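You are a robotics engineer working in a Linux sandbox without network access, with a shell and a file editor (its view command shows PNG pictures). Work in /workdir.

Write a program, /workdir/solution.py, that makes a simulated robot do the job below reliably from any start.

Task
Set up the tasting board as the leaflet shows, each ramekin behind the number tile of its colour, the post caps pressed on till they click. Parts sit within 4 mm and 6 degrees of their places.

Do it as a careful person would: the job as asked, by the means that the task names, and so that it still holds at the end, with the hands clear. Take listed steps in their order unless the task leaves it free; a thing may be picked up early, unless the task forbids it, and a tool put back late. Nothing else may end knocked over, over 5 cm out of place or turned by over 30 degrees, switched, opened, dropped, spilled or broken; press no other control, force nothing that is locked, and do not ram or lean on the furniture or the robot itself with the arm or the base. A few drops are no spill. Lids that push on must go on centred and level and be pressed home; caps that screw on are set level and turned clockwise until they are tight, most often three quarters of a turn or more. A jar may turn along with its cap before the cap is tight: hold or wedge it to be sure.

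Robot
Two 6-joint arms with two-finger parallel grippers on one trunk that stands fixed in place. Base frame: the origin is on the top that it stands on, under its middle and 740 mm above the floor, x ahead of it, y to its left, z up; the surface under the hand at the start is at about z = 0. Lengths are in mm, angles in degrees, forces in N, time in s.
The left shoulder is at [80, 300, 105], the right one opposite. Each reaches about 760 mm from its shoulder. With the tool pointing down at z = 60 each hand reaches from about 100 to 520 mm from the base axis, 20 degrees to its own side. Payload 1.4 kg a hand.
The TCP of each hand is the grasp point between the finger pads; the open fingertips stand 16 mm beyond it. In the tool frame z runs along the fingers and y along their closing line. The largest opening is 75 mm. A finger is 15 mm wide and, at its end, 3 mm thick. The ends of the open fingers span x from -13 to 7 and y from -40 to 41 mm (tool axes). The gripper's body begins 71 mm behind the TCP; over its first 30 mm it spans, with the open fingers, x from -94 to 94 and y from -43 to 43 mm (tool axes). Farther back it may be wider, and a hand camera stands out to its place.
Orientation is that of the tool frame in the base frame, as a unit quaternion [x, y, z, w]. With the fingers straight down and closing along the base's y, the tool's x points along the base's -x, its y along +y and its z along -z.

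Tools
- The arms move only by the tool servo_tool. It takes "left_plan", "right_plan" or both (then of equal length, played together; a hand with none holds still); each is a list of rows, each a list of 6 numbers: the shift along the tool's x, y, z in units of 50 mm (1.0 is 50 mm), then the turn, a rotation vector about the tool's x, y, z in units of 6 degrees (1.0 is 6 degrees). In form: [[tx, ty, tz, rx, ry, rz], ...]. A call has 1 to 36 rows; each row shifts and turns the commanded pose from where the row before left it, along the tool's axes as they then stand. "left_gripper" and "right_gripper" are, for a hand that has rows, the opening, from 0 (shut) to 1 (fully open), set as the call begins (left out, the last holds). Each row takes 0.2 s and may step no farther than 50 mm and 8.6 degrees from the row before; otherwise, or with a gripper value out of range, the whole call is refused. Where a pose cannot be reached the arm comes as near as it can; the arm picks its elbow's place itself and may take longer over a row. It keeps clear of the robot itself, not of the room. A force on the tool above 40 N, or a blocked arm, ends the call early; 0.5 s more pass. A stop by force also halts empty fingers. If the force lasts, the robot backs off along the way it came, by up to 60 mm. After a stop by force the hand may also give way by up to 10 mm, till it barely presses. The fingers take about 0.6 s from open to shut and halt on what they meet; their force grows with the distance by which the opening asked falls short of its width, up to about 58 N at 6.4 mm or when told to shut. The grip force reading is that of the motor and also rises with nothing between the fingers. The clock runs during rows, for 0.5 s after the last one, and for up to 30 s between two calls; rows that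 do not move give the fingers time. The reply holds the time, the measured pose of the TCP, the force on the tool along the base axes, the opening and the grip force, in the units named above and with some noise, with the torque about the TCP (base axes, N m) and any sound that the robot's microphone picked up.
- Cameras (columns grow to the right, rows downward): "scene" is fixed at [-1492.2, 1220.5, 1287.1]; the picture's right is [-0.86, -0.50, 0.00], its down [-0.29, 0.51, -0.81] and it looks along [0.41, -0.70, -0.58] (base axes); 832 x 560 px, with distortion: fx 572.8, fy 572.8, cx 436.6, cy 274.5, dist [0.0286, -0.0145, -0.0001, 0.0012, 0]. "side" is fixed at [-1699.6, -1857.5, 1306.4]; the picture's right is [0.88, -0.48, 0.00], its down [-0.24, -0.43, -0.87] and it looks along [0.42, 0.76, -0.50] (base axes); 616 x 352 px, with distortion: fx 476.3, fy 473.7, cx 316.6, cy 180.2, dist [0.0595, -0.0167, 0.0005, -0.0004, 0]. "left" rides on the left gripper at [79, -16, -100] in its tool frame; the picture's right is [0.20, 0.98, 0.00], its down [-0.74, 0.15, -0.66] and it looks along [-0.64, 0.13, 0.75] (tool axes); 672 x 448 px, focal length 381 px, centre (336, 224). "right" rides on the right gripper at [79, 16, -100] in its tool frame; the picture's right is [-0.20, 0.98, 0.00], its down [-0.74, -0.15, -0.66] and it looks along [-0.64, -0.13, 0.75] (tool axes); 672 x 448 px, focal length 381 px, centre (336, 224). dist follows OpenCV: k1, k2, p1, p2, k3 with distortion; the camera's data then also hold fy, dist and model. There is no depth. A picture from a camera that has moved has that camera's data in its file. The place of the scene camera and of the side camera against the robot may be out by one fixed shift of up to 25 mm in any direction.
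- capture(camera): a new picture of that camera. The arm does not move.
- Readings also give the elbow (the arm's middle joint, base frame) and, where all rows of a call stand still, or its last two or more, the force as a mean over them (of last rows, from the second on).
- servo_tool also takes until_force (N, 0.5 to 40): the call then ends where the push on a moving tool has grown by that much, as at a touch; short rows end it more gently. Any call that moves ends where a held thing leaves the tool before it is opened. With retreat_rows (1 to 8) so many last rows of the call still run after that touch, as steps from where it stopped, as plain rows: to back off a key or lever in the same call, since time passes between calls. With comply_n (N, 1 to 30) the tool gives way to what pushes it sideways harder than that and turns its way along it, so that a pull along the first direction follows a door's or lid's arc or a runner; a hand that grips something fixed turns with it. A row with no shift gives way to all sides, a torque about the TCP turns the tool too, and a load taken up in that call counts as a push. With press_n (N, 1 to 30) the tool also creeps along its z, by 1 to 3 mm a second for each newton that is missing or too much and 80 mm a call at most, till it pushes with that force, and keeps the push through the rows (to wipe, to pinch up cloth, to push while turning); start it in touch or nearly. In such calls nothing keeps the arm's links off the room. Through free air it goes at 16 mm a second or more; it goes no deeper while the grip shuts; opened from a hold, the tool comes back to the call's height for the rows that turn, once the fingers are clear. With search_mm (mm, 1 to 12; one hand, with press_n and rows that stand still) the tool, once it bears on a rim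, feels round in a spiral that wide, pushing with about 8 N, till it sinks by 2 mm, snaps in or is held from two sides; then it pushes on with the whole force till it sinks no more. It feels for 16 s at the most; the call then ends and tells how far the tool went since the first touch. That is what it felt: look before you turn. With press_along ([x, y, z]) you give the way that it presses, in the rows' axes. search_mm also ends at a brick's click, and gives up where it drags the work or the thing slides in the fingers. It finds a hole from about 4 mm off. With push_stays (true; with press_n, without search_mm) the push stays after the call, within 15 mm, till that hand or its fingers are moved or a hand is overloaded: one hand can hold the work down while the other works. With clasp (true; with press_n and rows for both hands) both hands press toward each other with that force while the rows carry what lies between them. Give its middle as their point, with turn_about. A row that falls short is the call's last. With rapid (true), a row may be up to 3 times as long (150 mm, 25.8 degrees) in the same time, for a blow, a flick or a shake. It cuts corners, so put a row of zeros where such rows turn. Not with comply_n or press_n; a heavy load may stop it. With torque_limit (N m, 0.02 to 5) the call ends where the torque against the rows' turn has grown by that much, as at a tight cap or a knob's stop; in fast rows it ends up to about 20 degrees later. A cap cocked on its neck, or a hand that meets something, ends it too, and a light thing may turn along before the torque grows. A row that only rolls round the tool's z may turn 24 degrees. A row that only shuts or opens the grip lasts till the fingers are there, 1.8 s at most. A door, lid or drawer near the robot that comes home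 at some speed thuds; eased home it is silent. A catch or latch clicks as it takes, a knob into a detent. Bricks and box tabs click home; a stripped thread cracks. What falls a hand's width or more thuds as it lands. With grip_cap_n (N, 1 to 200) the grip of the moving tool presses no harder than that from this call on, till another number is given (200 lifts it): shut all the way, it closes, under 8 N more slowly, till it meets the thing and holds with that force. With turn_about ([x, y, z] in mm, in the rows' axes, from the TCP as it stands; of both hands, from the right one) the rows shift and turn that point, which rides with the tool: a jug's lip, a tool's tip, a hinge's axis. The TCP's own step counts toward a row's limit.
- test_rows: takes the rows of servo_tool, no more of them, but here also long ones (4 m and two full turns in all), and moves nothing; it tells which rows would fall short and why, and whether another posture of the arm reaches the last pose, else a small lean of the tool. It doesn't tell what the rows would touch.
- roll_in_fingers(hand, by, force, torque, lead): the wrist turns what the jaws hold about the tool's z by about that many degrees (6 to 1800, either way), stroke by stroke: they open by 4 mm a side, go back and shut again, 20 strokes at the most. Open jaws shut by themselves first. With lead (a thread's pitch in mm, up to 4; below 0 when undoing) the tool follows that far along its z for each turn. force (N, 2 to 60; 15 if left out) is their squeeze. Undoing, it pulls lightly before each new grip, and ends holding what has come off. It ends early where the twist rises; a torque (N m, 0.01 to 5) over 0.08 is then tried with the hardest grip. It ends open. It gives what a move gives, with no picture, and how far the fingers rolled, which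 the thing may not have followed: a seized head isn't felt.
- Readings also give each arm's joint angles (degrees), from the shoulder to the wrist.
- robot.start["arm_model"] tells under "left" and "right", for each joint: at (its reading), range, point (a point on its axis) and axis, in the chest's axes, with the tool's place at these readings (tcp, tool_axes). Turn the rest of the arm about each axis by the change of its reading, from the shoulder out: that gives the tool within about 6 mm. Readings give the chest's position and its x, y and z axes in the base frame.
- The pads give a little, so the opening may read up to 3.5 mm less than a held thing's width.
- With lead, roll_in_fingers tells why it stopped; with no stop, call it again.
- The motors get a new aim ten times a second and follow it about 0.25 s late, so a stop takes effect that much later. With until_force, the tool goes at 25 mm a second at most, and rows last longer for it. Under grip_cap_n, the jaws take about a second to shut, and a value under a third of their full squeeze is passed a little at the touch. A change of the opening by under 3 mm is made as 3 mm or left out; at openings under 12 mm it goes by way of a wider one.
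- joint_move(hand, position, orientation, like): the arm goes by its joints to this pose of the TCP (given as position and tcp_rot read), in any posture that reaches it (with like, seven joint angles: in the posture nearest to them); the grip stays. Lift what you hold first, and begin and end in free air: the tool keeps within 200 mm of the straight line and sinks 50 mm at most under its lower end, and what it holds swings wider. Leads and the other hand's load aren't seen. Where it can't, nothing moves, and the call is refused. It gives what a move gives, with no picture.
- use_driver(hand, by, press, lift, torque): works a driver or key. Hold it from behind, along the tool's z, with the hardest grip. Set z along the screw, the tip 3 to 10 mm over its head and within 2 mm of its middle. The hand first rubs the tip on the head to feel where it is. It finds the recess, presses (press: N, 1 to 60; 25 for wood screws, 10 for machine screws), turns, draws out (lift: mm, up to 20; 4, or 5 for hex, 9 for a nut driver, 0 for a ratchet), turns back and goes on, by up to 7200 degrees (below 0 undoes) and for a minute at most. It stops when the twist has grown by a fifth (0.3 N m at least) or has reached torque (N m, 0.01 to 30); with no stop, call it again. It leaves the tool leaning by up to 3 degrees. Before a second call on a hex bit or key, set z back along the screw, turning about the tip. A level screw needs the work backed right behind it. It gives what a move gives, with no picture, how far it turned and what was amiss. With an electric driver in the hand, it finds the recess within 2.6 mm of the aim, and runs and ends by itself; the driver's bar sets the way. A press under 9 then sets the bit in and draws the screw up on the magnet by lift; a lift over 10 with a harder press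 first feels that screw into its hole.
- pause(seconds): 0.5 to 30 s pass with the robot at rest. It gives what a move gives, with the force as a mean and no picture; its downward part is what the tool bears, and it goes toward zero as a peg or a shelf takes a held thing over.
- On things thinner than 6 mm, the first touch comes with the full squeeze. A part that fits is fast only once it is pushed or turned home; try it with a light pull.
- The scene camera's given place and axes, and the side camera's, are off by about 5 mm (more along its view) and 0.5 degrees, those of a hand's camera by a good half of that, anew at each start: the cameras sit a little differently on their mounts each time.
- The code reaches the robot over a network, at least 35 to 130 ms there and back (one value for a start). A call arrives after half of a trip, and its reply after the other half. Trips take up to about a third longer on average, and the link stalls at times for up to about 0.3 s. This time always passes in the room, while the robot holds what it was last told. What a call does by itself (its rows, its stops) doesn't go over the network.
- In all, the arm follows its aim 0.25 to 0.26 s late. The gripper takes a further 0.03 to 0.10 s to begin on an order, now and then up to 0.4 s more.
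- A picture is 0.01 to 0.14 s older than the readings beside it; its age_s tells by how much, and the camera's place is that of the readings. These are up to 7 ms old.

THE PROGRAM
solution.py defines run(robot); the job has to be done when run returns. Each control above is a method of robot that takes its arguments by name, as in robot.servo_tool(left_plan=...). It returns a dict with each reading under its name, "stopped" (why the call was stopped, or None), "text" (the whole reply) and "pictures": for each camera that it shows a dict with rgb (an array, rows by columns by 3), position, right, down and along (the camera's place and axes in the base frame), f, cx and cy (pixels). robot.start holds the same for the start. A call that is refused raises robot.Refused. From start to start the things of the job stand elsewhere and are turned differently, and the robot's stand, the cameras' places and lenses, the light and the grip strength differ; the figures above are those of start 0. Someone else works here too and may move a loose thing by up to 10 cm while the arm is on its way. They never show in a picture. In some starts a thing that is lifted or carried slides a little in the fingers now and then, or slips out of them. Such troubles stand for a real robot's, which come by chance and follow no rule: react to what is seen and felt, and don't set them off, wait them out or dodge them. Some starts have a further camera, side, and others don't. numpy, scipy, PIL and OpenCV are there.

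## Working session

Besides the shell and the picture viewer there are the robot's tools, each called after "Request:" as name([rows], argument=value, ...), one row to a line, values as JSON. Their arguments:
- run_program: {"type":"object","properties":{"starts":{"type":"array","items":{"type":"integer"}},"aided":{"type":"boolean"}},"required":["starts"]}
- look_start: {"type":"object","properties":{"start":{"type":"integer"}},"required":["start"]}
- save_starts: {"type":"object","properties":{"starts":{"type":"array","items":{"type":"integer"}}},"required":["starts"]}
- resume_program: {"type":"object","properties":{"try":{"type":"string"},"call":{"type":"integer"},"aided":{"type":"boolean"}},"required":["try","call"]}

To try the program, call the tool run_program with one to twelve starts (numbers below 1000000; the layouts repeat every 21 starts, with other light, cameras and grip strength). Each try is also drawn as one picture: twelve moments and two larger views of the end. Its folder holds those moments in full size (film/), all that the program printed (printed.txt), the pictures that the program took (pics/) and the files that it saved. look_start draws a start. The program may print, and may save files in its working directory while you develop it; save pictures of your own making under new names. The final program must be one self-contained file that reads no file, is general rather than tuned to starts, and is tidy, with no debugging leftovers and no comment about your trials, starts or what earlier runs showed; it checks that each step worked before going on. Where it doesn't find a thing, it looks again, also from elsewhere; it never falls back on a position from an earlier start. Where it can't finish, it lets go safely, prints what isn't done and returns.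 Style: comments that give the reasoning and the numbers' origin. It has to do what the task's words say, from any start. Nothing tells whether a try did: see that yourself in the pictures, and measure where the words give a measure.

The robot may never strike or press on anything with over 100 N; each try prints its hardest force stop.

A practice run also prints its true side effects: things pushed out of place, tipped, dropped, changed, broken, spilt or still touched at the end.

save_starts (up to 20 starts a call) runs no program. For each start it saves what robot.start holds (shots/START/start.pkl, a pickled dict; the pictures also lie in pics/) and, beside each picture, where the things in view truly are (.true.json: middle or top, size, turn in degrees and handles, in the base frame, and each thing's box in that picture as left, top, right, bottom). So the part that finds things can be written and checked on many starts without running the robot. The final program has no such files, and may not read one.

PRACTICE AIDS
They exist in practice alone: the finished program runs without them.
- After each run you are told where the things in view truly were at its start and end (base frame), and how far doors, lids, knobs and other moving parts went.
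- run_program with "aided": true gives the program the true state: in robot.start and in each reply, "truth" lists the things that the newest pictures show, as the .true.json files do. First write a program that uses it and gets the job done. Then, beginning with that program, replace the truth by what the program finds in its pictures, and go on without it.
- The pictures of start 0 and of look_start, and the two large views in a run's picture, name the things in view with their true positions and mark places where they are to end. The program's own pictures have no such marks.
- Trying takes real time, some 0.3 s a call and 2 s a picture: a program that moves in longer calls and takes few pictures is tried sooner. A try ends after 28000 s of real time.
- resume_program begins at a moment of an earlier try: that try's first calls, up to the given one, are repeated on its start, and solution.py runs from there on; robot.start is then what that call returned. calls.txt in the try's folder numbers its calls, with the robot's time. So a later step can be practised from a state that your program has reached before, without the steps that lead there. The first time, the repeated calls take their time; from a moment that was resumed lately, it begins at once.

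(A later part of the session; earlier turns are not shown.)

```bash
cd /workdir; cat src/c_shapes.py; cat dev/harness.py solution.py
```

```text
from a_geom import *
from functools import cached_property
from scipy.spatial import ConvexHull


# ---------------------------------------------------------------- shapes

def along(a, b, step):
    """Points from a to b, about step apart, and the vector from each to the next."""
    n = max(1, int(round(np.linalg.norm(b - a) / step)))
    return a + (b - a) * (np.arange(n)[:, None] + 0.5) / n, np.tile((b - a) / n, (n, 1))


def ring(radius, n):
    angle = (np.arange(n) + 0.5) * 2 * np.pi / n
    return radius * np.stack([np.cos(angle), np.sin(angle), 0 * angle], -1)


def oblong(x, y):
    return np.array([[-x, -y, 0], [x, -y, 0], [x, y, 0], [-x, y, 0]]) / 2


class Piece:
    """A convex solid. A smooth one shows only its outline, any other shows its edges."""

    def __init__(self, corners, smooth=False):
        self.corners, self.smooth = np.array(corners, float), smooth
        self.centre = (self.corners.min(0) + self.corners.max(0)) / 2
        self.radius = np.linalg.norm(self.corners - self.centre, axis=1).max()
        self.edges = []  # start, end and the normals of the two faces that meet there
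        if smooth:
            normals = np.vstack([ring(1, 12) @ turn(2, 15 * DEG), [[0, 0, 1], [0, 0, -1]]])
        else:
            hull = ConvexHull(self.corners)
            faces = hull.equations[:, :3]
            normals = np.unique(faces.round(4) + 0.0, axis=0)
            for i, others in enumerate(hull.neighbors):
                for k, j in enumerate(others):
                    if i < j and faces[i] @ faces[j] < 0.97:
                        self.edges.append((*self.corners[np.delete(hull.simplices[i], k)], faces[i], faces[j]))
        self.planes = np.column_stack([normals, -(self.corners @ normals.T).max(0)])

    def skin(self, step):
        """Points all over the surface, about step apart."""
        low, high = self.corners.min(0), self.corners.max(0)
        axes = [np.linspace(a, b, int(np.ceil((b - a) / step)) + 1) for a, b in zip(low, high)]
        points = np.stack(np.meshgrid(*axes), -1).reshape(-1, 3)
        points = points[np.abs((points @ self.planes[:, :3].T + self.planes[:, 3]).max(1)) < 0.6 * step]
        for _ in range(4):
            gap = points @ self.planes[:, :3].T + self.planes[:, 3]
            points = points - self.planes[gap.argmax(1), :3] * gap.max(1)[:, None]
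        points = np.vstack([along(a, b, step)[0] for a, b, _, _ in self.edges] + [points])
        points = points[np.unique(np.round(points / (0.7 * step)), axis=0, return_index=True)[1]]
        return points if self.smooth else np.vstack([self.corners, points])


def box(x, y, z):
    """A block between the given bounds; a single number stands for a centred length."""
    x, y, z = [(-s / 2, s / 2) if np.isscalar(s) else s for s in (x, y, z)]
    return Piece([[a, b, c] for a in x for b in y for c in z])


def lathe(profile, squash=1.0):
    """The solid that a profile of (radius, height) sweeps about z, flattened along y by squash."""
    return Piece(np.vstack([ring(r, 48) * [1, squash, 1] + [0, 0, z] for r, z in profile]), smooth=True)


def rim(loop, at, wall=0):
    """The edges of a level loop. With wall 1 or -1 they only count where the wall below them,
    facing out or in, is seen as well."""
    loop, up = loop + at, np.array([0, 0, 1.0])
    return [(a, b, up, wall * unit(np.cross(b - a, up)) if wall else up)
            for a, b in zip(loop, np.roll(loop, -1, 0))]


class Solids:
    """Placed shapes, for asking what they hide and how near things come to them."""

    def __init__(self, placed):
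        centres, radii, planes = [], [], []
        for _, shape, T in placed:
            back = inv(T)
            for piece in shape.pieces:
                centres.append(apply(T, piece.centre))
                radii.append(piece.radius)
                planes.append(np.resize(piece.planes @ back, (14, 4)))
        self.centres, self.radii = np.reshape(centres, (-1, 3)), np.array(radii)
        self.planes = np.reshape(planes, (-1, 14, 4))

    def bar(self, solids, grow=0):
        """Adds solids, given by their planes, that are in the way but hide nothing."""
        for planes in solids:
            self.planes = np.vstack([self.planes, [np.resize(planes, (14, 4)) - [0, 0, 0, grow]]])

    def hide(self, eye, points, grow, skip=None):
        """Which points lie behind a solid that is grown by that many mm."""
        hidden = np.zeros(len(points), bool)
        if not len(points):
            return hidden
        rays = points - eye
        to = self.centres - eye
        share = (to @ rays.T / (rays * rays).sum(1)).clip(0, 1)
        near = ((to * to).sum(1)[:, None] - 2 * share * (to @ rays.T) + share ** 2 * (rays * rays).sum(1)
                < (self.radii[:, None] + abs(grow) + 1) ** 2)
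        if skip is not None:
            near &= ~skip
        for k in np.flatnonzero(near.any(1)):
            planes, which = self.planes[k], near[k] & ~hidden
            start, rate = planes[:, :3] @ eye + planes[:, 3] - grow, rays[which] @ planes[:, :3].T
            cut = -start / np.where(np.abs(rate) < 1e-9, 1e-9, rate)
            enter = np.where(rate <= -1e-9, cut, 0).max(1).clip(0, None)
            hidden[which] = enter < np.where(rate > -1e-9, cut, 1).min(1).clip(None, 1)
        return hidden

    def gap(self, points):
        """How far each point is at least from each solid (solids x points); negative inside."""
        return (self.planes[..., :3] @ points.T + self.planes[..., 3:]).max(1)

    def gaps(self, shape, T, reach):
        """For each pose of a shape, how far it stays from all the solids, up to reach."""
        least = np.full(len(T), float(reach))
        near = self.gap(T[:, :3, :3] @ shape.centre + T[:, :3, 3]) < shape.radius + reach
        solid, which = np.nonzero(near)
        patches, middles, sizes = shape.skin
        for first in range(0, len(solid), 4000):
            batch = slice(first, first + 4000)
            planes = self.planes[solid[batch]] @ T[which[batch]]
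            pair, patch = np.nonzero((planes @ middles.T).max(1) < sizes + reach)
            np.minimum.at(least, which[batch][pair], (planes[pair] @ patches[patch]).max(1).min(1))
        return least


class Shape:
    """Convex pieces, and rims (of holes, say) that lie on the first of them."""

    def __init__(self, pieces, rims=(), step=6):
        self.pieces, self.rims, self.step = pieces, rims, step
        self.corners = np.vstack([p.corners for p in pieces])
        self.centre = (self.corners.min(0) + self.corners.max(0)) / 2
        self.radius = np.linalg.norm(self.corners - self.centre, axis=1).max()
        lines = [([e], i, True) for i, p in enumerate(pieces) for e in p.edges] + [(r, 0, False) for r in rims]
        rows = [np.zeros((0, 15))]
        for number, (edges, piece, border) in enumerate(lines):
            for a, b, one, other in edges:
                points, steps = along(a, b, 1.0)
                rows.append(np.hstack([points, steps, np.tile([*one, *other, number, piece, border], (len(points), 1))]))
        self.marks, self.lines = np.vstack(rows), len(lines)
        self.solid, self.glimpses = Solids([(None, self, np.eye(4))]), {}

    @cached_property
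    def skin(self):
        """Points of the surface in patches of 16 neighbours, with each patch's middle and radius."""
        todo, patches = [np.vstack([p.skin(self.step) for p in self.pieces])], []
        while todo:
            points = todo.pop()
            if len(points) > 16:
                points = points[np.argsort(points[:, np.ptp(points, axis=0).argmax()])]
                todo += np.split(points, [16 * ((len(points) + 31) // 32)])
            else:
                patches.append(np.resize(np.column_stack([points, np.ones(len(points))]), (16, 4)))
        middles = (np.min(patches, 1) + np.max(patches, 1)) / 2
        return np.swapaxes(patches, 1, 2), middles, np.linalg.norm(patches - middles[:, None], axis=2).max(1)

    def outline(self, eye, f, px):
        """What an eye at that place sees of the shape, about px pixels apart: points, directions
        and the line that each belongs to."""
        m = self.marks
        ray = unit(eye - m[:, :3])
        one, other = (ray * m[:, 6:9]).sum(1), (ray * m[:, 9:12]).sum(1)
        crease, border = np.minimum(one, other) > 0.1, (one * other < 0) & (m[:, 14] > 0)
        rows = [m[crease | border][:, [0, 1, 2, 3, 4, 5, 12, 13]]]
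        for i, piece in enumerate(self.pieces):
            if piece.smooth:
                ahead = unit(piece.centre - eye)
                side = unit(np.cross(ahead, [0.01, 0.02, 1]))
                seen = (piece.corners - eye) @ np.array([side, np.cross(ahead, side), ahead]).T
                hull = cv2.convexHull((1000 * seen[:, :2] / seen[:, 2:]).astype(np.float32), returnPoints=False)[:, 0]
                loop = piece.corners[np.append(hull, hull[0])]
                run = np.append(0, np.linalg.norm(np.diff(loop, axis=0), axis=1).cumsum())
                stops = np.linspace(0, run[-1], int(run[-1] / 0.7) + 2)
                loop = np.column_stack([np.interp(stops, run, c) for c in loop.T])
                steps = np.diff(loop, axis=0)
                quarter = np.round(np.arctan2(steps @ side, steps @ np.cross(ahead, side)) / (np.pi / 2)) % 4
                rows.append(np.column_stack([loop[:-1] + steps / 2, steps, self.lines + 4 * i + quarter,
                                             np.full(len(steps), i)]))
        m = np.vstack(rows)
        ray = m[:, :3] - eye
        length = np.linalg.norm(np.cross(m[:, 3:6], ray), axis=1) / (ray * ray).sum(1) * f
        m = m[np.diff(np.floor(length.cumsum() / px), prepend=0) > 0]
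        m = m[~self.solid.hide(eye, m[:, :3], 0.2, m[:, 7] == np.arange(len(self.pieces))[:, None])]
        return m[:, :3], unit(m[:, 3:6]), m[:, 6].astype(int)

    def glimpse(self, eyes, count):
        """That many outline points and directions for each eye, cached by the way it looks."""
        keys, which = np.unique(np.round(unit(eyes - self.centre) * 4) @ [1, 9, 81], return_inverse=True)
        for k, key in enumerate(keys):
            if (key, count) not in self.glimpses:
                eye = self.centre + 400 * unit(eyes[which == k] - self.centre).mean(0)
                points, directions, lines = self.outline(eye, 380, 2)
                run = np.cumsum(np.bincount(lines)[lines] ** -0.5)  # short lines tell the most
                chosen = np.searchsorted(run, (np.arange(count) + 0.5) / count * run[-1])
                self.glimpses[key, count] = np.hstack([points, directions])[chosen].astype(np.float32)
        return np.array([self.glimpses[key, count] for key in keys])[which]


# All sizes are in mm and were measured by fitting edges in calibrated pictures. Each thing's origin
# lies in the middle of its foot; x is its length (to the robot's right on the board), z is up.
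BOARD_TOP = 24
COLUMNS = (-114, -38, 38, 114)  # of recesses, slots and spoon holes
POST_X, RAIL_Y, RECESS_Y, SLOT_Y = 156, 52, -6, -56
BOWL = [(12 * np.cos(a), 114 + 17 * np.sin(a)) for a in np.linspace(-1.5, 1.5, 21)]
SHEET = turn(0, 62 * DEG)  # the leaflet is an A3 sheet that leans back, with a dark panel low on the right
SHAPES = {
    "board": Shape([box(348, 140, (0, BOARD_TOP))],
                   [rim(ring(27.75, 48), (x, RECESS_Y, BOARD_TOP), -1) for x in COLUMNS]
                   + [rim(oblong(41, 7), (x, SLOT_Y, BOARD_TOP)) for x in COLUMNS]
                   + [rim(ring(4.6, 24), (x, RAIL_Y, BOARD_TOP)) for x in COLUMNS]
                   + [rim(oblong(14.6, 14.6), (x, RAIL_Y, BOARD_TOP)) for x in (-POST_X, POST_X)]),
    "rail": Shape([box(344, 24, (0.2, 11.8))],
                  [rim(ring(4.9, 24), (x, 0, 11.8)) for x in COLUMNS]
                  + [rim(ring(5.5, 24), (x, 0, 11.8)) for x in (-POST_X, POST_X)]),
    "post": Shape([box(19.7, 19.7, (14, 62.9)), box(13.8, 13.8, (0, 14.5)), lathe([(5, 62), (5, 84.6), (3.9, 85.8)])]),
    "cap": Shape([lathe([(10, 0), (10.3, 0.7), (10.3, 13), (9, 15.4), (5.5, 17.1), (0.1, 17.8)])]),
    "ramekin": Shape([lathe([(26.2, 32.4), (27, 33.2), (26, 34.1)]), lathe([(24.7, 0), (26.35, 1.5), (26.35, 32.8)])],
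                     [rim(ring(24.9, 48), (0, 0, 34.2))]),
    "spoon": Shape([lathe([(4, 0), (4, 100)]), lathe(BOWL, 0.23)]),
    "tile": Shape([box(39.4, 5.5, (0, 35.9))]),
    "post stand": Shape([box(115.7, 35.8, (0, 19.8))]),
    "spoon stand": Shape([box(224.3, 40, (0, 32))]),
    "tile stand": Shape([box(270.5, 29.8, (0, 13.6))]),
    "leaflet": Shape([Piece(box(420, (0, 297), (-0.6, 0)).corners @ SHEET.T)],
                     [[(SHEET @ a, SHEET @ b, SHEET[:, 2], SHEET[:, 2])] for a, b, _, _ in rim(oblong(171, 66.5), (101, 45.5, 0))]),
}
# Where the parts sit in their stands.
SEATS = {"post": [flat(x, 0, 6) for x in (-36, 36)],
         "spoon": [flat(x, 0, 5, np.pi / 2) for x in (-90, -30, 30, 90)],
         "tile": [flat(x, 0, 5) for x in (-108, -36, 36, 108)]}
STEM = Shape([lathe([(4, 0), (4, 75)])])  # as much of a spoon as looks the same however it is spun


def finger(side):
    """One finger in the tool frame with its pad at y = 0: a thin tip and a wedge behind it."""
    tip, knee, root = ([(x, side * y, z) for x in (5.8, 0.92 * z - 20.2) for y in (0.47 - 0.048 * z, outer)]
                       for z, outer in ((15.6, 2.8), (-11.3, 7.55), (-52, 24.7)))
    return Shape([Piece(tip + knee), Piece(knee + root)])


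FINGERS = {side: finger(side) for side in (-1, 1)}
SLIDES = {side: Shape([box((-76, 6), (3 * side, 25 * side), (-62, -52)),
                       box((-80, 6), (-35 * side, 25 * side), (-72, -62))], step=12) for side in (-1, 1)}
PALM = Shape([box((-94, 7), 90, (-80, -70)), box((-94, 24), 90, (-101, -80)), box((-76, -12), 64, (-195, -101)),
              box((-12, 80), 40, (-132, -110))], step=14)  # the last piece stands for the camera's stalk
CAMERA = Shape([box(28, 28, (-26, 3))], step=10)  # in the camera's own frame
LINKS = [Shape([box(x, 80, (-40, z))], step=30) for x, z in ((80, 300), ((-85, 40), 285), (80, 105))]
TRUNK = Shape([lathe([(55, 0), (55, 45)]), lathe([(22, 45), (22, 700)])])
FOOT = Shape([box(104, 104, (0, 25)), lathe([(48, 25), (48, 130)])])
import sys,os,time,pickle,json,traceback
sys.path[:0]=['/workdir/dev','/workdir/src']
import h_job
from h_job import *
np.set_printoptions(precision=2,suppress=True,linewidth=200)
F=None;DEPTH=[0];R=None
def log(*a):
    F.write('%3d %s'%(R.n,'  '*DEPTH[0])+' '.join(str(x) for x in a)+'\n');F.flush()
class Proxy:
    def __init__(s,robot): s.r=robot;s.start=robot.start;s.Refused=robot.Refused;s.n=0;s.last=robot.start;s.wait=0;s.pics=0
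    def __getattr__(s,n):
        def call(**k):
            t=time.time();r=getattr(s.r,n)(**k);s.wait+=time.time()-t;s.n+=1;s.last={**s.last,**r};s.pics+=n=='capture'
            if n!='capture':
                ex=[l for l in r['text'].split('\n') if l and not (l.startswith(('t:','left_','right_','chest')) or 'joints allow' in l)]
                if ex or r['stopped']: log('TEXT',r['stopped'],ex)
            return r
        return call
def name(a):
    if isinstance(a,Hand): return a.name
    if isinstance(a,Thing): return a.kind+('' if a.colour is None else str(a.colour))
    if isinstance(a,Place): return 'at%s'%a.T[:3,3].round()
    if isinstance(a,Grip): return 'grip(w%d p%d)'%(a.width,np.arccos(min(1,-a.tool[2,2]))/DEG)
    if isinstance(a,(int,float,str)): return str(round(a,2) if isinstance(a,float) else a)
    return ''
def e6(e): return '[%.2f %.2f %.2f | %.2f %.2f %.2f]'%(*e[:3],*(e[3:]/DEG))
def overlay(J,view,res,path):
    k=2;im=cv2.resize((np.clip(view.rgb/255.,0,1)**.75*255).astype(np.uint8)[:,:,::-1],None,fx=k,fy=k,interpolation=cv2.INTER_CUBIC)
    for t,m in res.items():
        if hasattr(m,'marks'):
            for u,h in zip((m.marks[0]+.5)*k-.5,m.marks[1]):
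                cv2.circle(im,tuple(int(a) for a in np.round(u*8)),8,((0,255,0) if m.good else (255,255,0)) if h else (0,0,255),-1,cv2.LINE_AA,3)
    cv2.imwrite(path,im[::-1,::-1],[cv2.IMWRITE_JPEG_QUALITY,85])
TN={'board':'tasting board','rail':'spoon rail','ramekin':'tasting ramekin','cap':'post cap','tile':'number tile','post':'rail post','spoon':'tasting spoon'}
def truths():
    t=R.last.get('truth') or []
    return t.get('things',[]) if isinstance(t,dict) else t
class Dev(Job):
    focus=None
    def play(s,hand,action,*a,**k):
        q0=hand.arm.q.copy()
        try: super().play(hand,action,*a,**k)
        finally:
            A=hand.arm;x=''
            if action=='follow': x='n%d dq%s err%s'%(len(a[0]),(a[0][-1]-q0)/DEG,(A.q-a[0][-1])/DEG)
            if action=='grip': x='%s -> %.1f'%(a,A.width)
            if action=='push': x='%s dq%s'%(a[1],(A.q-q0)/DEG)
            if CFG.get('moves',1): log(hand.name[0],action,x,'F',np.round(R.last.get(hand.name+'_ft_force',[0])).astype(int),s.state())
    def state(s):
        if not s.focus: return ''
        part,place=s.focus
        return 'E'+e6(s.error(part,place))
    def look(s,hand):
        res=super().look(hand);view=s.views[-1]
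        sg=''
        if s.focus: sg='sig%s'%np.sqrt(s.blur(*s.focus)[0].diagonal())
        log('LOOK',hand.name[0],' '.join('%s:%d/%d%s%s'%(name(t).replace(' stand','S'),m.found,m.sought,'' if m.good else '!','(s%d)'%m.surprise if getattr(m,'surprise',0)>10 else '') for t,m in res.items() if m.sought>8),s.state(),sg)
        if CFG.get('ov',1): overlay(s,view,res,'ov/%03d.jpg'%R.n)
        T=truths()
        if T and s.focus:
            part=s.focus[0];B=[t for t in T if t['name']==TN['board']];c=apply(s.world.where(part),part.shape.centre)
            P=sorted([t for t in T if t['name']==TN[part.kind]],key=lambda t:np.linalg.norm(t['centre']-c))
            if B: s.B=B[0]
            if P and hasattr(s,'B'):
                TB=flat(*s.B['centre'][:2],0,s.B['yaw']*DEG)
                log('  truth in board',apply(inv(TB),P[0]['centre']),'yaw',P[0]['yaw']-s.B['yaw'],'est',apply(inv(s.board.T),c))
        return res
    def put(s,hand,part,grip,place):
        s.focus=(part,place)
        try: return super().put(hand,part,grip,place)
        finally: s.focus=None
    def plan(s,kind):
        if not any(s.world.load(h) for h in s.hands) and CFG.get('ck',1):
            for v in s.views: v.cache.clear()
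            s.robot=None
            for h in s.hands: h.arm.robot=None
            pickle.dump(s,open('ck/%03d.pkl'%R.n,'wb'));s.link()
        log('==== PLAN',kind,'t=%.0f real=%.0f wait=%.0f pics=%d'%(R.last['t'],time.time()-T0,R.wait,R.pics))
        return super().plan(kind)
    def link(s):
        s.robot=R
        for h in s.hands: h.arm.robot=R
def wrap(n):
    f=getattr(Dev,n)
    def g(s,*a,**k):
        log(n,*[x for x in map(name,a) if x]);DEPTH[0]+=1
        try: r=f(s,*a,**k)
        except Trouble as e:
            if not hasattr(e,'told'): e.told=1;log('TROUBLE',e)
            raise
        finally: DEPTH[0]-=1
        if n in('enter','locate','press'): log(n,'->',r if n!='locate' else (round(r[1],2),r[0][:2,3]))
        return r
    setattr(Dev,n,g)
for n in('take','put','enter','watch','let_go','travel','make_room','regain','find','locate','press','recover','rescue','finish'):
    if hasattr(Dev,n): wrap(n)
def main(robot,**cfg):
    global F,R,CFG,T0
    CFG=cfg;T0=time.time();R=Proxy(robot);F=open('log.txt','w')
    for d in('ov','ck'): os.makedirs(d,exist_ok=True)
    try:
        if cfg.get('resume'):
            J=pickle.load(open(cfg['resume'],'rb'));J.link();R.n=int(os.path.basename(cfg['resume'])[:-4])
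            for t in J.world.things: t.shape=SHAPES.get(t.kind)
        else: J=Dev(R)
        if cfg.get('script'): cfg['script'](J)
        else: J.work()
    except Exception: log(traceback.format_exc());print(traceback.format_exc()[-400:])
    log('END t=%.0f real=%.0f wait=%.0f pics=%d'%(R.last['t'],time.time()-T0,R.wait,R.pics))
import sys; sys.path[:0]=['/workdir/dev','/workdir/src']
import harness
def script(J):
    J.survey(); J.steps=J.places()
    for kind in ('ramekin','post'): J.step(kind)
def run(robot): harness.main(robot,script=script)
```

```bash
cd /workdir; cat src/d_sight.py; ls runs/010_start7 runs/010_start7/ck; wc runs/010_start7/log.txt
```

```text
from c_shapes import *


# ---------------------------------------------------------------- seeing

class View:
    """A hand camera's picture, reduced to its sharp edges, sorted by their direction."""

    BINS = 12

    def __init__(self, picture, hand):
        self.hand, self.rgb = hand, np.asarray(picture["rgb"])
        self.f, self.middle = picture["f"], np.array([picture["cx"], picture["cy"]])
        axes = np.column_stack([picture[k] for k in ("right", "down", "along")])
        self.told = pose(picture["position"], Rotation.from_matrix(axes).as_matrix())
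        image = np.log(self.rgb.astype(np.float32) + 30)  # contrast then counts alike in light and shade
        fine, angle = self.slope(image, 0.8)
        broad = self.slope(image, 2.5)[0]
        y, x = np.mgrid[:fine.shape[0], :fine.shape[1]].astype(np.float32)
        dx, dy = np.cos(angle), np.sin(angle)
        before, after = (cv2.remap(fine, x + s * dx, y + s * dy, cv2.INTER_LINEAR) for s in (-1, 1))
        # Wood grain and shadows are soft, so their slope hardly grows at the finer scale. The
        # picture's median slope stands for its noise.
        edge = (fine >= before) & (fine > after) & (fine > max(0.012, 2.5 * np.median(fine))) & (fine > 1.45 * broad)
        edge[:2] = edge[-2:] = edge[:, :2] = edge[:, -2:] = False
        shift = 0.5 * (before - after)[edge] / (before + after - 2 * fine)[edge]
        self.points = np.column_stack([x[edge] + shift * dx[edge], y[edge] + shift * dy[edge]])
        self.angles, self.pixels = angle[edge], np.argwhere(edge)
        self.cache = {}

    @staticmethod
    def slope(image, blur):
        """Strength and direction of the steepest change of colour."""
        image = cv2.GaussianBlur(image, (0, 0), blur)
        gx, gy = (cv2.Sobel(image, cv2.CV_32F, *d, scale=1 / 8) for d in ((1, 0), (0, 1)))
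        xx, yy, xy = (cv2.transform(g, np.full((1, 3), 1 / 3)) for g in (gx * gx, gy * gy, gx * gy))
        return np.sqrt((xx + yy + np.hypot(xx - yy, 2 * xy)) / 2), np.arctan2(2 * xy, xx - yy) / 2

    def maps(self):
        """For each direction and pixel: the distance to the nearest such edge, and which it is."""
        if "maps" not in self.cache:
            gaps, nearest = [], []
            for b in range(self.BINS):
                chosen = np.flatnonzero(np.abs(np.sin(self.angles - b * np.pi / self.BINS)) < 0.28)
                blank = np.ones(self.rgb.shape[:2], np.uint8)
                blank[tuple(self.pixels[chosen].T)] = 0
                gap, label = cv2.distanceTransformWithLabels(blank, cv2.DIST_L2, 3, labelType=cv2.DIST_LABEL_PIXEL)
                gaps.append(np.minimum(gap * 4, 255).astype(np.uint8))
                nearest.append(np.append(0, chosen).astype(np.uint16)[label])
            self.cache["maps"] = np.array(gaps), np.array(nearest)
        return self.cache["maps"]

    def covered(self, placed):
        """Which pixels the placed shapes (in the camera's frame) cover."""
        mask = np.zeros(self.rgb.shape[:2], np.uint8)
        for _, shape, T in placed:
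            for piece in shape.pieces:
                X = apply(T, piece.corners)
                if (X[:, 2] > 10).all():
                    cv2.fillConvexPoly(mask, cv2.convexHull(self.project(X).round().astype(np.int32)), 1)
        return mask > 0

    def evidence(self, shape, seeds, shifts, reach):
        """How much better than by chance the shape's outline meets edges within reach pixels, for
        each pose (in the camera's frame) and each shift of it. What is hidden counts as nothing."""
        if reach not in self.cache:
            near = (1 - self.maps()[0][:, ::2, ::2] / np.float32(4 * reach)).clip(0, None)
            gain = np.array([n - 0.8 * cv2.blur(n, (31, 31)) - 0.15 for n in near])
            gain[:, cv2.dilate(self.covered(self.hands).astype(np.uint8), np.ones((9, 9)))[::2, ::2] > 0] = 0
            gain[:, [0, -1]] = gain[:, :, [0, -1]] = 0
            self.cache[reach] = (100 * gain).astype(np.int8)
        gain, score = self.cache[reach], np.zeros((len(seeds), len(shifts)))
        centres = seeds[:, :3, :3] @ shape.centre + seeds[:, :3, 3]
        seen = (centres[:, 2] > 70) & self.inside(self.project(centres), -150 * (shape.radius + 80) / centres[:, 2])
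        for batch in np.array_split(np.flatnonzero(seen), 1 + seen.sum() * len(shifts) // 5000):
            if len(batch):
                T = seeds[batch].astype(np.float32)
                marks = shape.glimpse(inv(T)[:, :3, 3], 48 if len(shifts) > 1 else 120)
                X = T[:, :3, :3] @ marks[..., :3].transpose(0, 2, 1) + T[:, :3, 3:]
                D = T[:, :3, :3] @ marks[..., 3:].transpose(0, 2, 1)
                run = D[:, :2] * X[:, 2:] - X[:, :2] * D[:, 2:]
                bins = np.round(np.arctan2(run[:, 0], -run[:, 1]) / np.pi * self.BINS).astype(np.int32) % self.BINS
                x, y, z = (X[:, None, k] + shifts[:, k, None].astype(np.float32) for k in range(3))
                scale = np.float32(self.f / 2) / z.clip(20, None)
                u, v = ((c * scale + np.float32(m / 2 + 0.5)).clip(0, n - 1).astype(np.int32)
                        for c, m, n in zip((x, y), self.middle, gain.shape[:0:-1]))
                score[batch] = gain.ravel()[(bins[:, None] * gain.shape[1] + v) * gain.shape[2] + u].mean(2)
        worth = 300 / np.maximum(centres[:, 2], 300)  # far views tell less
        return score * worth[:, None] / 100, worth * self.inside(self.project(centres)) * seen

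    def project(self, points):
        return points[..., :2] / np.maximum(points[..., 2:], 1) * self.f + self.middle

    def inside(self, uv, margin=3):
        h, w = self.rgb.shape[:2]
        return (uv[..., 0] > margin) & (uv[..., 0] < w - margin) & (uv[..., 1] > margin) & (uv[..., 1] < h - margin)

    def cells(self, uv, bins):
        h, w = self.rgb.shape[:2]
        return (bins * h + (uv[..., 1] + 0.5).astype(int).clip(0, h - 1)) * w + (uv[..., 0] + 0.5).astype(int).clip(0, w - 1)

    def place(self, T, points, directions):
        """Pixels, normals and direction bins of a shape's marks, with T its pose in the camera."""
        X = apply(T, points)
        uv = self.project(X)
        normal = unit(self.project(X + 0.1 * directions @ T[:3, :3].T) - uv) @ np.array([[0, 1], [-1, 0]])
        return uv, normal, np.round(np.arctan2(normal[:, 1], normal[:, 0]) / np.pi * self.BINS).astype(int) % self.BINS

    def motion(self, T, points):
        """How those pixels move with a small motion of the shape in its own frame (N x 2 x 6)."""
        X = apply(T, points)
        rows = (T[None, :2, :3] - (X[:, :2] / X[:, 2:])[:, :, None] * T[2, :3]) * (self.f / X[:, 2])[:, None, None]
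        return np.concatenate([rows, np.cross(points[:, None], rows)], 2)


class Match:
    """Fits one shape to a view's edges. T is its expected pose in the camera, spread the
    covariance of that pose in its own frame, others what may hide it (in the camera's frame)."""

    def __init__(self, view, shape, T, spread, others):
        self.view, self.shape, self.expected, self.others = view, shape, T, others
        self.spread = spread + np.diag([1e-4] * 3 + [1e-9] * 3)
        self.trust = np.linalg.inv(self.spread)
        self.sample(T)
        self.T, self.share, self.found, self.sought = T, 0.0, 0, self.votes.sum()

    def sample(self, T):
        eye = inv(T)[:3, 3]
        px = np.clip(self.view.f * self.shape.radius / np.linalg.norm(eye - self.shape.centre) / 18, 1.5, 4)
        points, directions, lines = self.shape.outline(eye, self.view.f, px)
        X = apply(T, points)
        keep = (X[:, 2] > 20) & self.view.inside(self.view.project(X))
        keep[keep] = ~self.others.hide(np.zeros(3), X[keep], 0.9)
        self.points, self.directions, self.lines = points[keep], directions[keep], lines[keep]
        self.count = len(self.points)
        self.votes = np.minimum(1, 20 / np.bincount(self.lines)[self.lines])  # long lines fit too easily

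    def guesses(self, rng):
        """Likely poses to start from: random ones are weeded and bred at ever finer scales."""
        few = slice(None, None, max(1, self.count // 150))
        points = self.points[few]
        uv, normal, bins = self.view.place(self.expected, points, self.directions[few])
        root = np.linalg.cholesky(self.spread)
        moves = self.view.motion(self.expected, points) @ root
        blur = np.sqrt((np.einsum("ni,nij->nj", normal, moves) ** 2).sum(1).mean())
        if blur < 0.7:
            return [self.expected], 2.5
        gaps, size = self.view.maps()[0].ravel(), 1.0
        tries = np.vstack([np.zeros(6), 1.2 * rng.standard_normal((int(np.clip(250 * blur, 500, 4000)), 6))])
        while True:
            reach = max(2.0, 0.8 * blur * size)
            gap = gaps[self.view.cells(uv + (tries @ moves.reshape(-1, 6).T).reshape(len(tries), -1, 2), bins)]
            score = (1 - gap / (4 * reach)).clip(0, None) @ self.votes[few] / self.votes[few].sum() - 0.003 * (tries ** 2).sum(1)
            best = tries[np.argsort(-score)[:max(25, len(tries) // 25)]]
            if blur * size < 1.5:
                break
            size *= 0.55
            tries = np.vstack([best, np.repeat(best, 24, 0) + 0.7 * size * rng.standard_normal((24 * len(best), 6))])
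        chosen = []
        for x in best:
            if len(chosen) < 3 and all(np.sqrt(((moves @ (x - y)) ** 2).sum(1).mean()) > 2 for y in chosen):
                chosen.append(x)
        return [self.expected @ twist(root @ x) for x in chosen], 3.0 + 0.15 * blur

    def settle(self, T, reach):
        """Gauss-Newton steps towards the nearest edges, with a shrinking reach in pixels."""
        for step in range(7):
            if step in (0, 3):
                self.sample(T)
            if self.count < 8:
                return None
            uv, normal, bins = self.view.place(T, self.points, self.directions)
            to = self.view.points[self.view.maps()[1].ravel()[self.view.cells(uv, bins)]] - uv
            miss = (to * normal).sum(1)
            scale = max(1.3, reach * 0.75 ** step)
            weight = (1 - (miss / scale) ** 2).clip(0, None) ** 2 * (np.linalg.norm(to, axis=1) < scale + 1.5)
            hit = (np.abs(miss) < 1) & (weight > 0)
            # Each mark is good to 0.4 px, but a whole line may be drawn 0.25 px off.
            weight /= 0.4 ** 2 + 0.25 ** 2 * np.bincount(self.lines, weight)[self.lines]
            J = np.einsum("ni,nij->nj", normal, self.view.motion(T, self.points))
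            A, b, x = J.T @ (J * weight[:, None]), J.T @ (weight * miss), offset(self.expected, T)
            if step < 6:
                T = T @ twist(np.linalg.solve(A + self.trust, b - self.trust @ x))
        return dict(T=T, information=A, pull=b, found=self.votes @ hit, sought=self.votes.sum(),
                    share=self.votes @ hit / self.votes.sum(), surprise=x @ self.trust @ x,
                    marks=(uv, hit, miss, self.lines, self.points))

    def run(self, rng):
        if self.count >= 8:
            starts, reach = self.guesses(rng)
            fits = [fit for fit in (self.settle(T, reach) for T in starts) if fit]
            if fits:
                self.__dict__.update(max(fits, key=lambda fit: fit["share"] - 0.004 * fit["surprise"]))
        return self
runs/010_start7:
calls.txt
ck
film
film.png
log.txt
ov
pics
printed.txt
solution.py

runs/010_start7/ck:
030.pkl
058.pkl
084.pkl
116.pkl
152.pkl
184.pkl
213.pkl
  329  5455 31767 runs/010_start7/log.txt
```

```bash
cd /workdir; awk '$1>=30 && $1<=116' runs/010_start7/log.txt | cut -c1-230
```

```text
 30 find leaflet
 30   locate leaflet
 30   locate -> (np.float64(0.68), array([460.23, -24.61]))
 30 find rail
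 30   locate rail
 30   locate -> (np.float64(0.94), array([106.96, -41.45]))
 30 find tile stand
 30   locate tile stand
 30   locate -> (np.float64(0.88), array([204.44, -36.4 ]))
 30 find post stand
 30   locate post stand
 30   locate -> (np.float64(0.89), array([ 370.06, -298.35]))
 30 find spoon stand
 30   locate spoon stand
 30   locate -> (np.float64(0.88), array([ 427.96, -394.57]))
 30 find ramekin
 30   locate ramekin
 30   locate -> (np.float64(0.75), array([434.96, 309.8 ]))
 30 find ramekin
 30   locate ramekin
 30   locate -> (np.float64(0.75), array([390.76, 203.36]))
 30 find ramekin
 30   locate ramekin
 30   locate -> (np.float64(0.87), array([285.66, 300.09]))
 30 find ramekin
 30   locate ramekin
 30   locate -> (np.float64(0.64), array([301.61, 210.98]))
 30 find cap
 30   locate cap
 30   locate -> (np.float64(1.0), array([350.09, 278.5 ]))
 30 find cap
 30   locate cap
 30   locate -> (np.float64(1.0), array([182.57, 210.46]))
 30 ==== PLAN ramekin t=52 real=80 wait=44 pics=12
 30 take left ramekin0 grip(w52 p12)
 30   travel left 150 67.7
 31     l follow n3 dq[-19.83  28.49   3.64 -26.36  -2.74  -5.94] err[ 0.31  0.13  0.39 -0.06  0.4   0.15] F [-2  0 -3] 
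 32     l grip (67.7,) -> 67.3 F [ 0  1 -1] 
 33   LOOK l ramekin0:104/137 ramekin2:82/117 board:78/97 cap:51/64 leaflet:56/59 ramekin1:13/13  
 34   l follow n1 dq[-0.44 -0.24 -0.77  0.34 -0.29 -0.19] err[-0.21  0.05 -0.25 -0.34 -0.34 -0.33] F [1 0 0] 
 35   l follow n2 dq[ 0.21  2.4   3.92 -5.77  0.46  0.27] err[-0.09  0.11 -0.17  0.13  0.1   0.2 ] F [2 1 0] 
 36   LOOK l ramekin0:113/140 ramekin2:76/105 board:73/91 cap:66/79 leaflet:56/59 ramekin1:39/39  
 37   l follow n1 dq[ 0.23  0.35  0.82 -1.19 -0.25 -0.15] err[-0.07  0.15 -0.37  0.15  0.12 -0.01] F [0 0 0] 
 38   l follow n1 dq[ 0.06 -0.31  0.38 -0.15 -0.11  0.  ] err[ 0.16  0.26 -0.01 -0.02 -0.06  0.02] F [ 3 -1 -1] 
 39   l follow n1 dq[-0.24 -0.26  0.01  0.02  0.11 -0.02] err[ 0.09 -0.37  0.6  -0.15  0.09  0.07] F [-1  1  0] 
 40   l grip (0, 60) -> 52.1 F [-1  1  1] 
 41   l follow n1 dq[ 0.02 -0.84 -1.92  2.82  0.    0.02] err[ 0.26  0.25  0.19 -0.25 -0.03  0.03] F [ 0 -1 -6] 
 42   l ease  F [ 0  0 -1] 
 42 put left ramekin0 grip(w52 p12) at[-114.   -6.   16.]
 42   travel left 0
 43     l follow n5 dq[-21.81  -1.57  -4.51   5.76  -0.46  -4.2 ] err[ 0.02  0.06  0.04 -0.19 -0.21 -0.08] F [-1  1 -2] E[0.88 0.55 18.29 | 0.16 -0.05 -0.00]
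 44   LOOK l board:190/199 leaflet:42/56 ramekin1:29/33 spoonS:20/20 ramekin0:86/117 E[-0.66 1.06 19.00 | 0.36 0.54 -0.00] sig[0.18 0.12 0.17]
 44     truth in board [-114.9    -5.01   51.  ] yaw -17.0 est [-115.06   -6.24   52.05]
 45   l follow n1 dq[-0.02 -0.01  1.78 -2.37  0.3   0.09] err[-0.13  0.1  -0.17  0.05 -0.32  0.04] F [ 0  0 -1] E[0.71 -0.02 12.37 | 0.24 -0.15 -0.00]
 46   LOOK l board:183/193 leaflet:43/54 ramekin1:27/31 spoonS:16/20 ramekin0:88/116 E[0.60 0.48 12.00 | 0.12 -0.07 -0.00] sig[0.13 0.1  0.14]
 46     truth in board [-113.93   -3.98   44.  ] yaw -17.0 est [-114.27   -5.32   45.05]
 46   enter left ramekin0 at[-114.   -6.   16.] 8
 47     l follow n1 dq[ 0.11 -0.01 -0.05 -0.07  0.4   0.18] err[ 0.09 -0.06 -0.47 -0.19  0.17 -0.02] F [ 1 -1  0] E[4.00 -1.82 14.15 | -0.50 -0.66 0.00]
 48     l follow n1 dq[ 0.    0.    0.    0.7  -0.11  0.02] err[-0.05  0.09 -0.12 -0.12 -0.02  0.05] F [-1  1 -1] E[2.46 -1.06 14.26 | -0.24 -0.30 0.00]
 49     l follow n1 dq[ 0.    0.    0.    0.24 -0.01 -0.  ] err[ 0.06 -0.07  0.09 -0.24  0.01 -0.08] F [0 1 0] E[2.26 -0.74 14.22 | -0.25 -0.28 -0.00]
 50     l follow n1 dq[ 0.    0.    0.    0.18  0.09 -0.01] err[-0.14 -0.01 -0.01  0.21 -0.08 -0.02] F [1 0 0] E[0.31 -0.79 14.19 | -0.12 0.07 0.00]
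 51     l follow n1 dq[ 0.    0.    0.   -0.3  -0.19  0.02] err[ 0.05  0.05 -0.07  0.22  0.16  0.04] F [ 1 -1  0] E[0.94 -0.64 14.28 | -0.12 -0.02 -0.00]
 52     l follow n1 dq[0.   2.72 0.   0.   0.   0.  ] err[ 0.09 -0.4   0.39 -0.37  0.13 -0.06] F [-3  2  1] E[-2.29 0.82 0.85 | 0.58 2.14 -0.00]
 52   enter -> True
 53   l follow n1 dq[-0.16 -1.63  2.51 -3.19 -0.33 -0.22] err[-0.07 -0.1  -0.5   1.04 -0.06 -0.08] F [ 6 -4  4] E[-1.72 0.32 1.11 | 0.19 0.38 0.00]
 54   LOOK l board:161/184 leaflet:44/47 ramekin1:36/44 spoonS:16/17 ramekin0:63/82 E[-2.81 0.39 0.71 | 0.38 1.51 -0.00] sig[0.26 0.16 0.2 ]
 54     truth in board [-114.86   -6.01   33.  ] yaw -17.0 est [-114.88   -8.2    33.76]
 54   let_go left ramekin0 grip(w52 p11)
 55     l ease  F [1 0 2] E[-2.81 0.39 0.71 | 0.38 1.51 -0.00]
 56     l grip (67.7,) -> 68.0 F [ 0  0 -1] E[-2.81 0.39 0.71 | 0.38 1.51 -0.00]
 57     l follow n3 dq[ 0.05 -2.41 -5.14  7.57  0.01  0.05] err[ 0.13 -0.12  0.83 -0.53  0.11 -0.  ] F [ 0  0 -2] E[-2.81 0.39 0.71 | 0.38 1.51 -0.00]
 58   LOOK l board:206/219 ramekin0:88/100 leaflet:49/60 ramekin1:39/42 E[-3.13 0.40 1.41 | 0.06 1.52 0.00] sig[0.28 0.19 0.24]
 58     truth in board [-114.86   -6.01   33.  ] yaw -17.0 est [-115.07   -8.48   34.46]
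 58 ==== PLAN ramekin t=129 real=156 wait=115 pics=18
 58 take left ramekin2 grip(w52 p11)
 58   travel left 150 67.7
 59     l follow n7 dq[40.09  8.18 -6.13 -1.75  0.53  7.6 ] err[0.09 0.09 0.   0.3  0.25 0.21] F [0 1 0] 
 60   LOOK l ramekin2:105/135 leaflet:48/48  
 61   l follow n2 dq[ 0.14  2.01  3.71 -6.04 -0.31 -0.1 ] err[-0.24 -0.18  0.11 -0.32 -0.03  0.18] F [-1  0 -1] 
 62   LOOK l ramekin2:116/140 leaflet:13/15  
 63   l follow n1 dq[ 0.2   0.42  0.69 -0.8   0.06 -0.18] err[-0.14 -0.41  0.12 -0.12  0.01 -0.23] F [0 1 0] 
 64   l follow n1 dq[ 0.13  0.42 -0.22  0.25 -0.01  0.24] err[-0.02  0.31  0.2   0.2   0.03 -0.14] F [ 1  0 -1] 
 65   l follow n1 dq[ 0.01 -0.45 -0.21 -0.34 -0.05  0.14] err[-0.01  0.23  0.1  -0.15 -0.06 -0.12] F [-2 -1 -2] 
 66   l grip (0, 60) -> 53.1 F [-1  0  0] 
 67   l follow n1 dq[ 0.   -0.8  -1.87  2.71  0.    0.  ] err[-0.   -0.13  0.11 -0.13  0.13  0.1 ] F [ 0  0 -6] 
 68   l ease  F [ 2 -1  0] 
 68 put left ramekin2 grip(w52 p11) at[38. -6. 16.]
 68   travel left 0
 69     l follow n3 dq[-56.43  16.56 -31.71  14.43  -0.59  -8.85] err[ 0.04  0.6  -0.16  0.09  0.14  0.23] F [-2  2 -3] E[-0.45 0.43 16.35 | -0.09 0.57 0.00]
 70   LOOK l board:175/181 leaflet:50/76(s11) post:50/58 postS:41/46 spoonS:15/16 ramekin2:89/122 spoon:9/11! E[-2.08 -0.75 17.27 | -0.54 0.74 -0.00] sig[0.14 0.17 0.17]
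 70     truth in board [37.29 -7.7  50.  ] yaw -22.0 est [37.08 -7.72 50.32]
 71   l follow n1 dq[-0.14 -0.34  1.58 -2.03 -0.73 -0.46] err[0.07 0.2  0.08 0.12 0.42 0.12] F [ 1  0 -2] E[-1.18 -0.57 10.58 | -0.34 0.39 0.00]
 72   LOOK l board:172/183 leaflet:46/73 post:42/57 postS:42/46 ramekin2:87/121 spoonS:9/9! E[-0.73 -0.34 10.76 | -0.38 0.31 -0.00] sig[0.11 0.13 0.13]
 72     truth in board [37.26 -6.7  43.  ] yaw -21.0 est [37.7  -6.61 43.81]
 72   enter left ramekin2 at[38. -6. 16.] 8
 73     l follow n1 dq[-0.01  0.12 -0.12 -0.23 -0.14  0.03] err[0.11 0.09 0.08 0.02 0.03 0.19] F [ 2 -2 -1] E[0.13 0.54 10.17 | -0.28 0.18 -0.00]
 74     l follow n1 dq[ 0.    0.    0.   -0.07  0.27 -0.06] err[ 0.06  0.01  0.03 -0.15  0.03  0.07] F [-3  4 -3] E[1.00 0.06 10.03 | -0.49 0.01 0.00]
 75     l follow n1 dq[ 0.    0.    0.    0.26  0.06 -0.03] err[-0.07 -0.06  0.13  0.25 -0.17 -0.29] F [-3  3 -2] E[-1.39 0.02 9.67 | -0.43 0.47 0.00]
 76     l follow n1 dq[ 0.    0.    0.   -0.49 -0.12 -0.01] err[-0.06  0.03 -0.07  0.3  -0.18 -0.01] F [-2  2 -2] E[-0.62 0.37 9.75 | -0.23 0.31 0.00]
 77     l follow n1 dq[ 0.    0.    0.   -0.26  0.2  -0.03] err[-0.   -0.03 -0.03 -0.04  0.13  0.03] F [-1  2 -1] E[0.56 -0.52 9.96 | -0.48 0.06 0.00]
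 78     l follow n1 dq[0.   1.39 0.   0.   0.   0.  ] err[-0.01 -0.15  0.29 -0.26 -0.03 -0.01] F [-7 10 -1] E[-1.21 -0.06 -0.04 | -0.30 1.27 -0.00]
 78   enter -> True
 79   l follow n1 dq[-0.19 -1.26  2.21 -2.29 -0.6  -0.1 ] err[-0.04  0.12 -0.81  0.76  0.15 -0.05] F [  7 -10   2] E[0.27 -0.92 1.12 | -0.15 0.10 0.00]
 80   LOOK l board:174/182 leaflet:41/62 post:37/51 postS:38/43 ramekin2:59/86 E[0.08 0.05 0.69 | -0.20 0.23 -0.00] sig[0.24 0.24 0.2 ]
 80     truth in board [38.22 -5.67 33.  ] yaw -21.0 est [38.02 -5.81 33.74]
 80   let_go left ramekin2 grip(w52 p11)
 81     l ease  F [0 0 0] E[0.08 0.05 0.69 | -0.20 0.23 0.00]
 82     l grip (67.7,) -> 68.0 F [ 2 -1  0] E[0.08 0.05 0.69 | -0.20 0.23 0.00]
 83     l follow n3 dq[ 0.03 -1.3  -6.01  7.31  0.    0.02] err[ 0.12 -0.54  0.43 -0.9   0.09  0.07] F [-2  2 -2] E[0.08 0.05 0.69 | -0.20 0.23 0.00]
 84   LOOK l board:201/207 leaflet:79/109 ramekin2:81/99 postS:43/44 spoonS:38/39 post:20/23 spoon:12/14 E[-1.49 0.24 1.06 | -0.32 1.59 -0.00] sig[0.26 0.23 0.25]
 84     truth in board [38.22 -5.67 33.  ] yaw -21.0 est [37.04 -6.49 34.1 ]
 84 ==== PLAN ramekin t=178 real=213 wait=167 pics=24
 84 take left ramekin1 grip(w52 p11)
 84   travel left 150 67.7
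 85     l follow n5 dq[ 33.28 -42.3   58.71 -14.44  -0.09   1.26] err[-0.05 -0.62 -0.19  0.19 -0.15 -0.11] F [1 0 0] 
 86   LOOK l board:112/149 ramekin1:111/139 ramekin3:104/128 cap:78/79 leaflet:65/67 ramekin0:45/61  
 87   l follow n2 dq[ 0.17  3.1   4.32 -6.96  0.27  0.3 ] err[-0.03 -0.33 -0.33  0.14 -0.02 -0.3 ] F [-2  0  0] 
 88   LOOK l ramekin1:116/143 board:104/131 ramekin3:90/109 cap:80/80 leaflet:44/50 ramekin0:27/29  
 89   l follow n1 dq[ 0.13  0.7   1.2  -1.42 -0.23  0.3 ] err[-0.09 -0.32 -0.08 -0.15  0.01 -0.1 ] F [-1  0  0] 
 90   l follow n1 dq[0.09 0.33 0.08 0.28 0.01 0.1 ] err[ 0.   -0.03  0.07 -0.13  0.07  0.08] F [-1  0 -1] 
 91   l grip (0, 60) -> 52.2 F [0 0 0] 
 92   l follow n1 dq[ 0.04 -1.04 -2.1   3.07  0.01  0.03] err[ 0.28  0.6  -0.23  0.28  0.13  0.36] F [ 0 -2 -5] 
 93   l ease  F [ 0 -1 -1] 
 93 put left ramekin1 grip(w52 p11) at[-38.  -6.  16.]
 93   travel left 0
 94     l follow n3 dq[-26.88  27.26 -38.42   9.8    1.62   5.2 ] err[-0.05  0.57 -0.22  0.17 -0.51 -0.24] F [-1  0 -1] E[0.34 1.75 17.84 | 0.65 0.28 -0.00]
 95   LOOK l board:166/174 ramekin0:75/92 ramekin2:42/52 postS:43/49 leaflet:45/45 post:31/39 ramekin1:92/120 E[-0.56 1.20 18.73 | 0.67 0.89 -0.00] sig[0.15 0.16 0.16]
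 95     truth in board [-38.84  -5.36  51.  ] yaw -34.0 est [-39.01  -5.75  51.77]
 96   l follow n1 dq[ 0.2  -0.68  2.56 -3.03  0.58  0.13] err[ 0.17  0.63  0.16 -0.1   0.26  0.52] F [ 1 -1 -1] E[-0.95 1.18 7.61 | 0.03 0.66 -0.00]
 97   l follow n1 dq[-0.29 -0.62 -0.25  0.23 -0.38 -0.53] err[ 0.06  0.35 -0.34  0.2   0.08  0.13] F [ 3 -4  0] E[0.50 -0.01 11.29 | 0.01 0.22 0.00]
 98   LOOK l board:164/167(s15) ramekin0:73/87 ramekin2:42/52 postS:37/47 leaflet:44/43 post:21/31 ramekin1:89/118 spoon:9/9! E[0.74 1.55 11.47 | -0.06 0.31 0.00] sig[0.12 0.13 0.13]
 98     truth in board [-38.91  -3.36  44.  ] yaw -34.0 est [-38.94  -4.49  44.52]
 98   enter left ramekin1 at[-38.  -6.  16.] 8
 99     l follow n1 dq[ 0.06  0.12 -0.16 -0.07  0.67  0.05] err[ 0.13  0.45 -0.12  0.06 -0.38  0.05] F [ 1 -1 -1] E[1.35 1.61 9.34 | -0.12 0.55 -0.00]
100     l follow n1 dq[ 0.    0.    0.    0.19  0.54 -0.13] err[ 0.07  0.01 -0.02 -0.12  0.12 -0.01] F [ 1 -1 -1] E[0.73 -0.31 9.39 | -0.76 0.75 -0.00]
101     l follow n1 dq[0.   1.49 0.   0.   0.   0.  ] err[ 0.09 -0.98  0.28 -0.21  0.16  0.02] F [-6  6  3] E[-0.44 0.12 5.34 | -0.75 1.36 -0.00]
101   enter -> False
102   LOOK l board:154/156 ramekin0:66/86 ramekin2:48/56 leaflet:40/39 postS:38/45 post:22/29 ramekin1:85/115 E[0.08 -0.86 6.67 | -0.71 0.96 -0.00] sig[0.14 0.19 0.18]
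102     truth in board [-36.84  -5.29  39.  ] yaw -34.0 est [-37.25  -6.01  39.72]
103   l follow n1 dq[-0.01 -0.15 -1.21  1.47 -0.03  0.11] err[-0.03 -0.08  0.22  0.22 -0.41 -0.13] F [-1  1 -6] E[-1.81 0.41 12.02 | -0.36 1.25 -0.00]
104   l ease  F [-1  0 -2] E[-1.92 -0.03 11.41 | -0.49 1.33 -0.00]
105   l follow n1 dq[-0.41 -0.82  1.1  -1.45 -0.99 -0.21] err[ 0.13 -0.2  -0.01 -0.1   0.22 -0.08] F [ 1 -1 -1] E[0.75 -0.16 13.15 | -0.31 -0.22 0.00]
106   LOOK l board:164/170(s16) ramekin0:70/87 ramekin2:42/53 postS:40/48 leaflet:44/44 post:21/30 ramekin1:86/116 spoon:9/9! E[0.56 1.45 11.85 | -0.18 0.07 0.00] sig[0.11 0.13 0.13]
106     truth in board [-37.91  -3.32  44.  ] yaw -34.0 est [-39.02  -4.75  44.9 ]
106   watch left ramekin1 at[-38.  -6.  16.] 8
107     r follow n3 dq[ 51.8  -12.26  55.63 -67.88 -23.28  -3.64] err[-0.12 -0.04  0.15  0.95 -0.12 -0.07] F [ 0  0 -1] E[0.56 1.45 11.85 | -0.18 0.07 0.00]
108     LOOK r tile3:63/73 rail:64/70 tileS:52/64 tile1:57/64 board:37/39 ramekin2:37/41 cap:45/45 tile0:29/29 ramekin0:14/30! tile2:17/17 ramekin1:48/65 E[0.37 1.50 12.08 | -0.19 0.11 -0.00] sig[0.11 0.12 0.11]
108       truth in board [-37.91  -3.32  44.  ] yaw -34.0 est [-39.15  -4.87  45.13]
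108   enter left ramekin1 at[-38.  -6.  16.] 8
109     l follow n1 dq[ 0.01  0.13 -0.17 -0.1   0.59  0.03] err[-0.05  0.03 -0.07  0.21 -0.08 -0.04] F [ 2 -2  1] E[0.34 -0.30 12.18 | -0.60 0.15 -0.00]
110     l follow n1 dq[0.   1.96 0.   0.   0.   0.  ] err[ 0.02 -0.49  0.25 -0.17  0.25  0.15] F [-2  3  1] E[-2.08 -0.15 2.31 | -0.41 1.65 -0.00]
110   enter -> True
111   l follow n1 dq[-0.35 -0.96  2.21 -2.79 -1.   -0.15] err[-0.12 -0.22 -0.45  0.69 -0.21 -0.04] F [ 8 -6  2] E[-0.37 -0.17 1.78 | 0.18 -0.04 0.00]
112   LOOK l board:144/149 ramekin0:68/88 ramekin2:40/48 postS:36/42 leaflet:41/41 post:20/27 ramekin1:66/81 E[-1.73 -0.08 0.94 | 0.34 1.36 0.00] sig[0.21 0.2  0.18]
112     truth in board [-37.84  -5.32  33.  ] yaw -35.0 est [-38.51  -7.24  33.99]
112   let_go left ramekin1 grip(w52 p12)
113     l ease  F [ 0  0 -1] E[-1.73 -0.08 0.94 | 0.34 1.36 0.00]
114     l grip (67.7,) -> 68.2 F [ 2 -2 -1] E[-1.73 -0.08 0.94 | 0.34 1.36 0.00]
115     l follow n3 dq[ 0.21 -2.09 -5.24  7.39  0.02  0.12] err[-0.09 -0.08  0.18 -0.26 -0.03  0.01] F [0 1 0] E[-1.73 -0.08 0.94 | 0.34 1.36 0.00]
116   LOOK l board:193/194 ramekin1:86/101 leaflet:69/98 ramekin0:64/86 ramekin2:58/74 postS:35/45 post:32/41 E[-1.60 -0.27 1.74 | -0.02 1.08 0.00] sig[0.24 0.22 0.24]
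116     truth in board [-36.84  -5.29  33.  ] yaw -35.0 est [-38.41  -7.24  34.79]
116 ==== PLAN ramekin t=238 real=305 wait=251 pics=33
116 take left ramekin3 grip(w52 p17)
116   travel left 150 67.7
```

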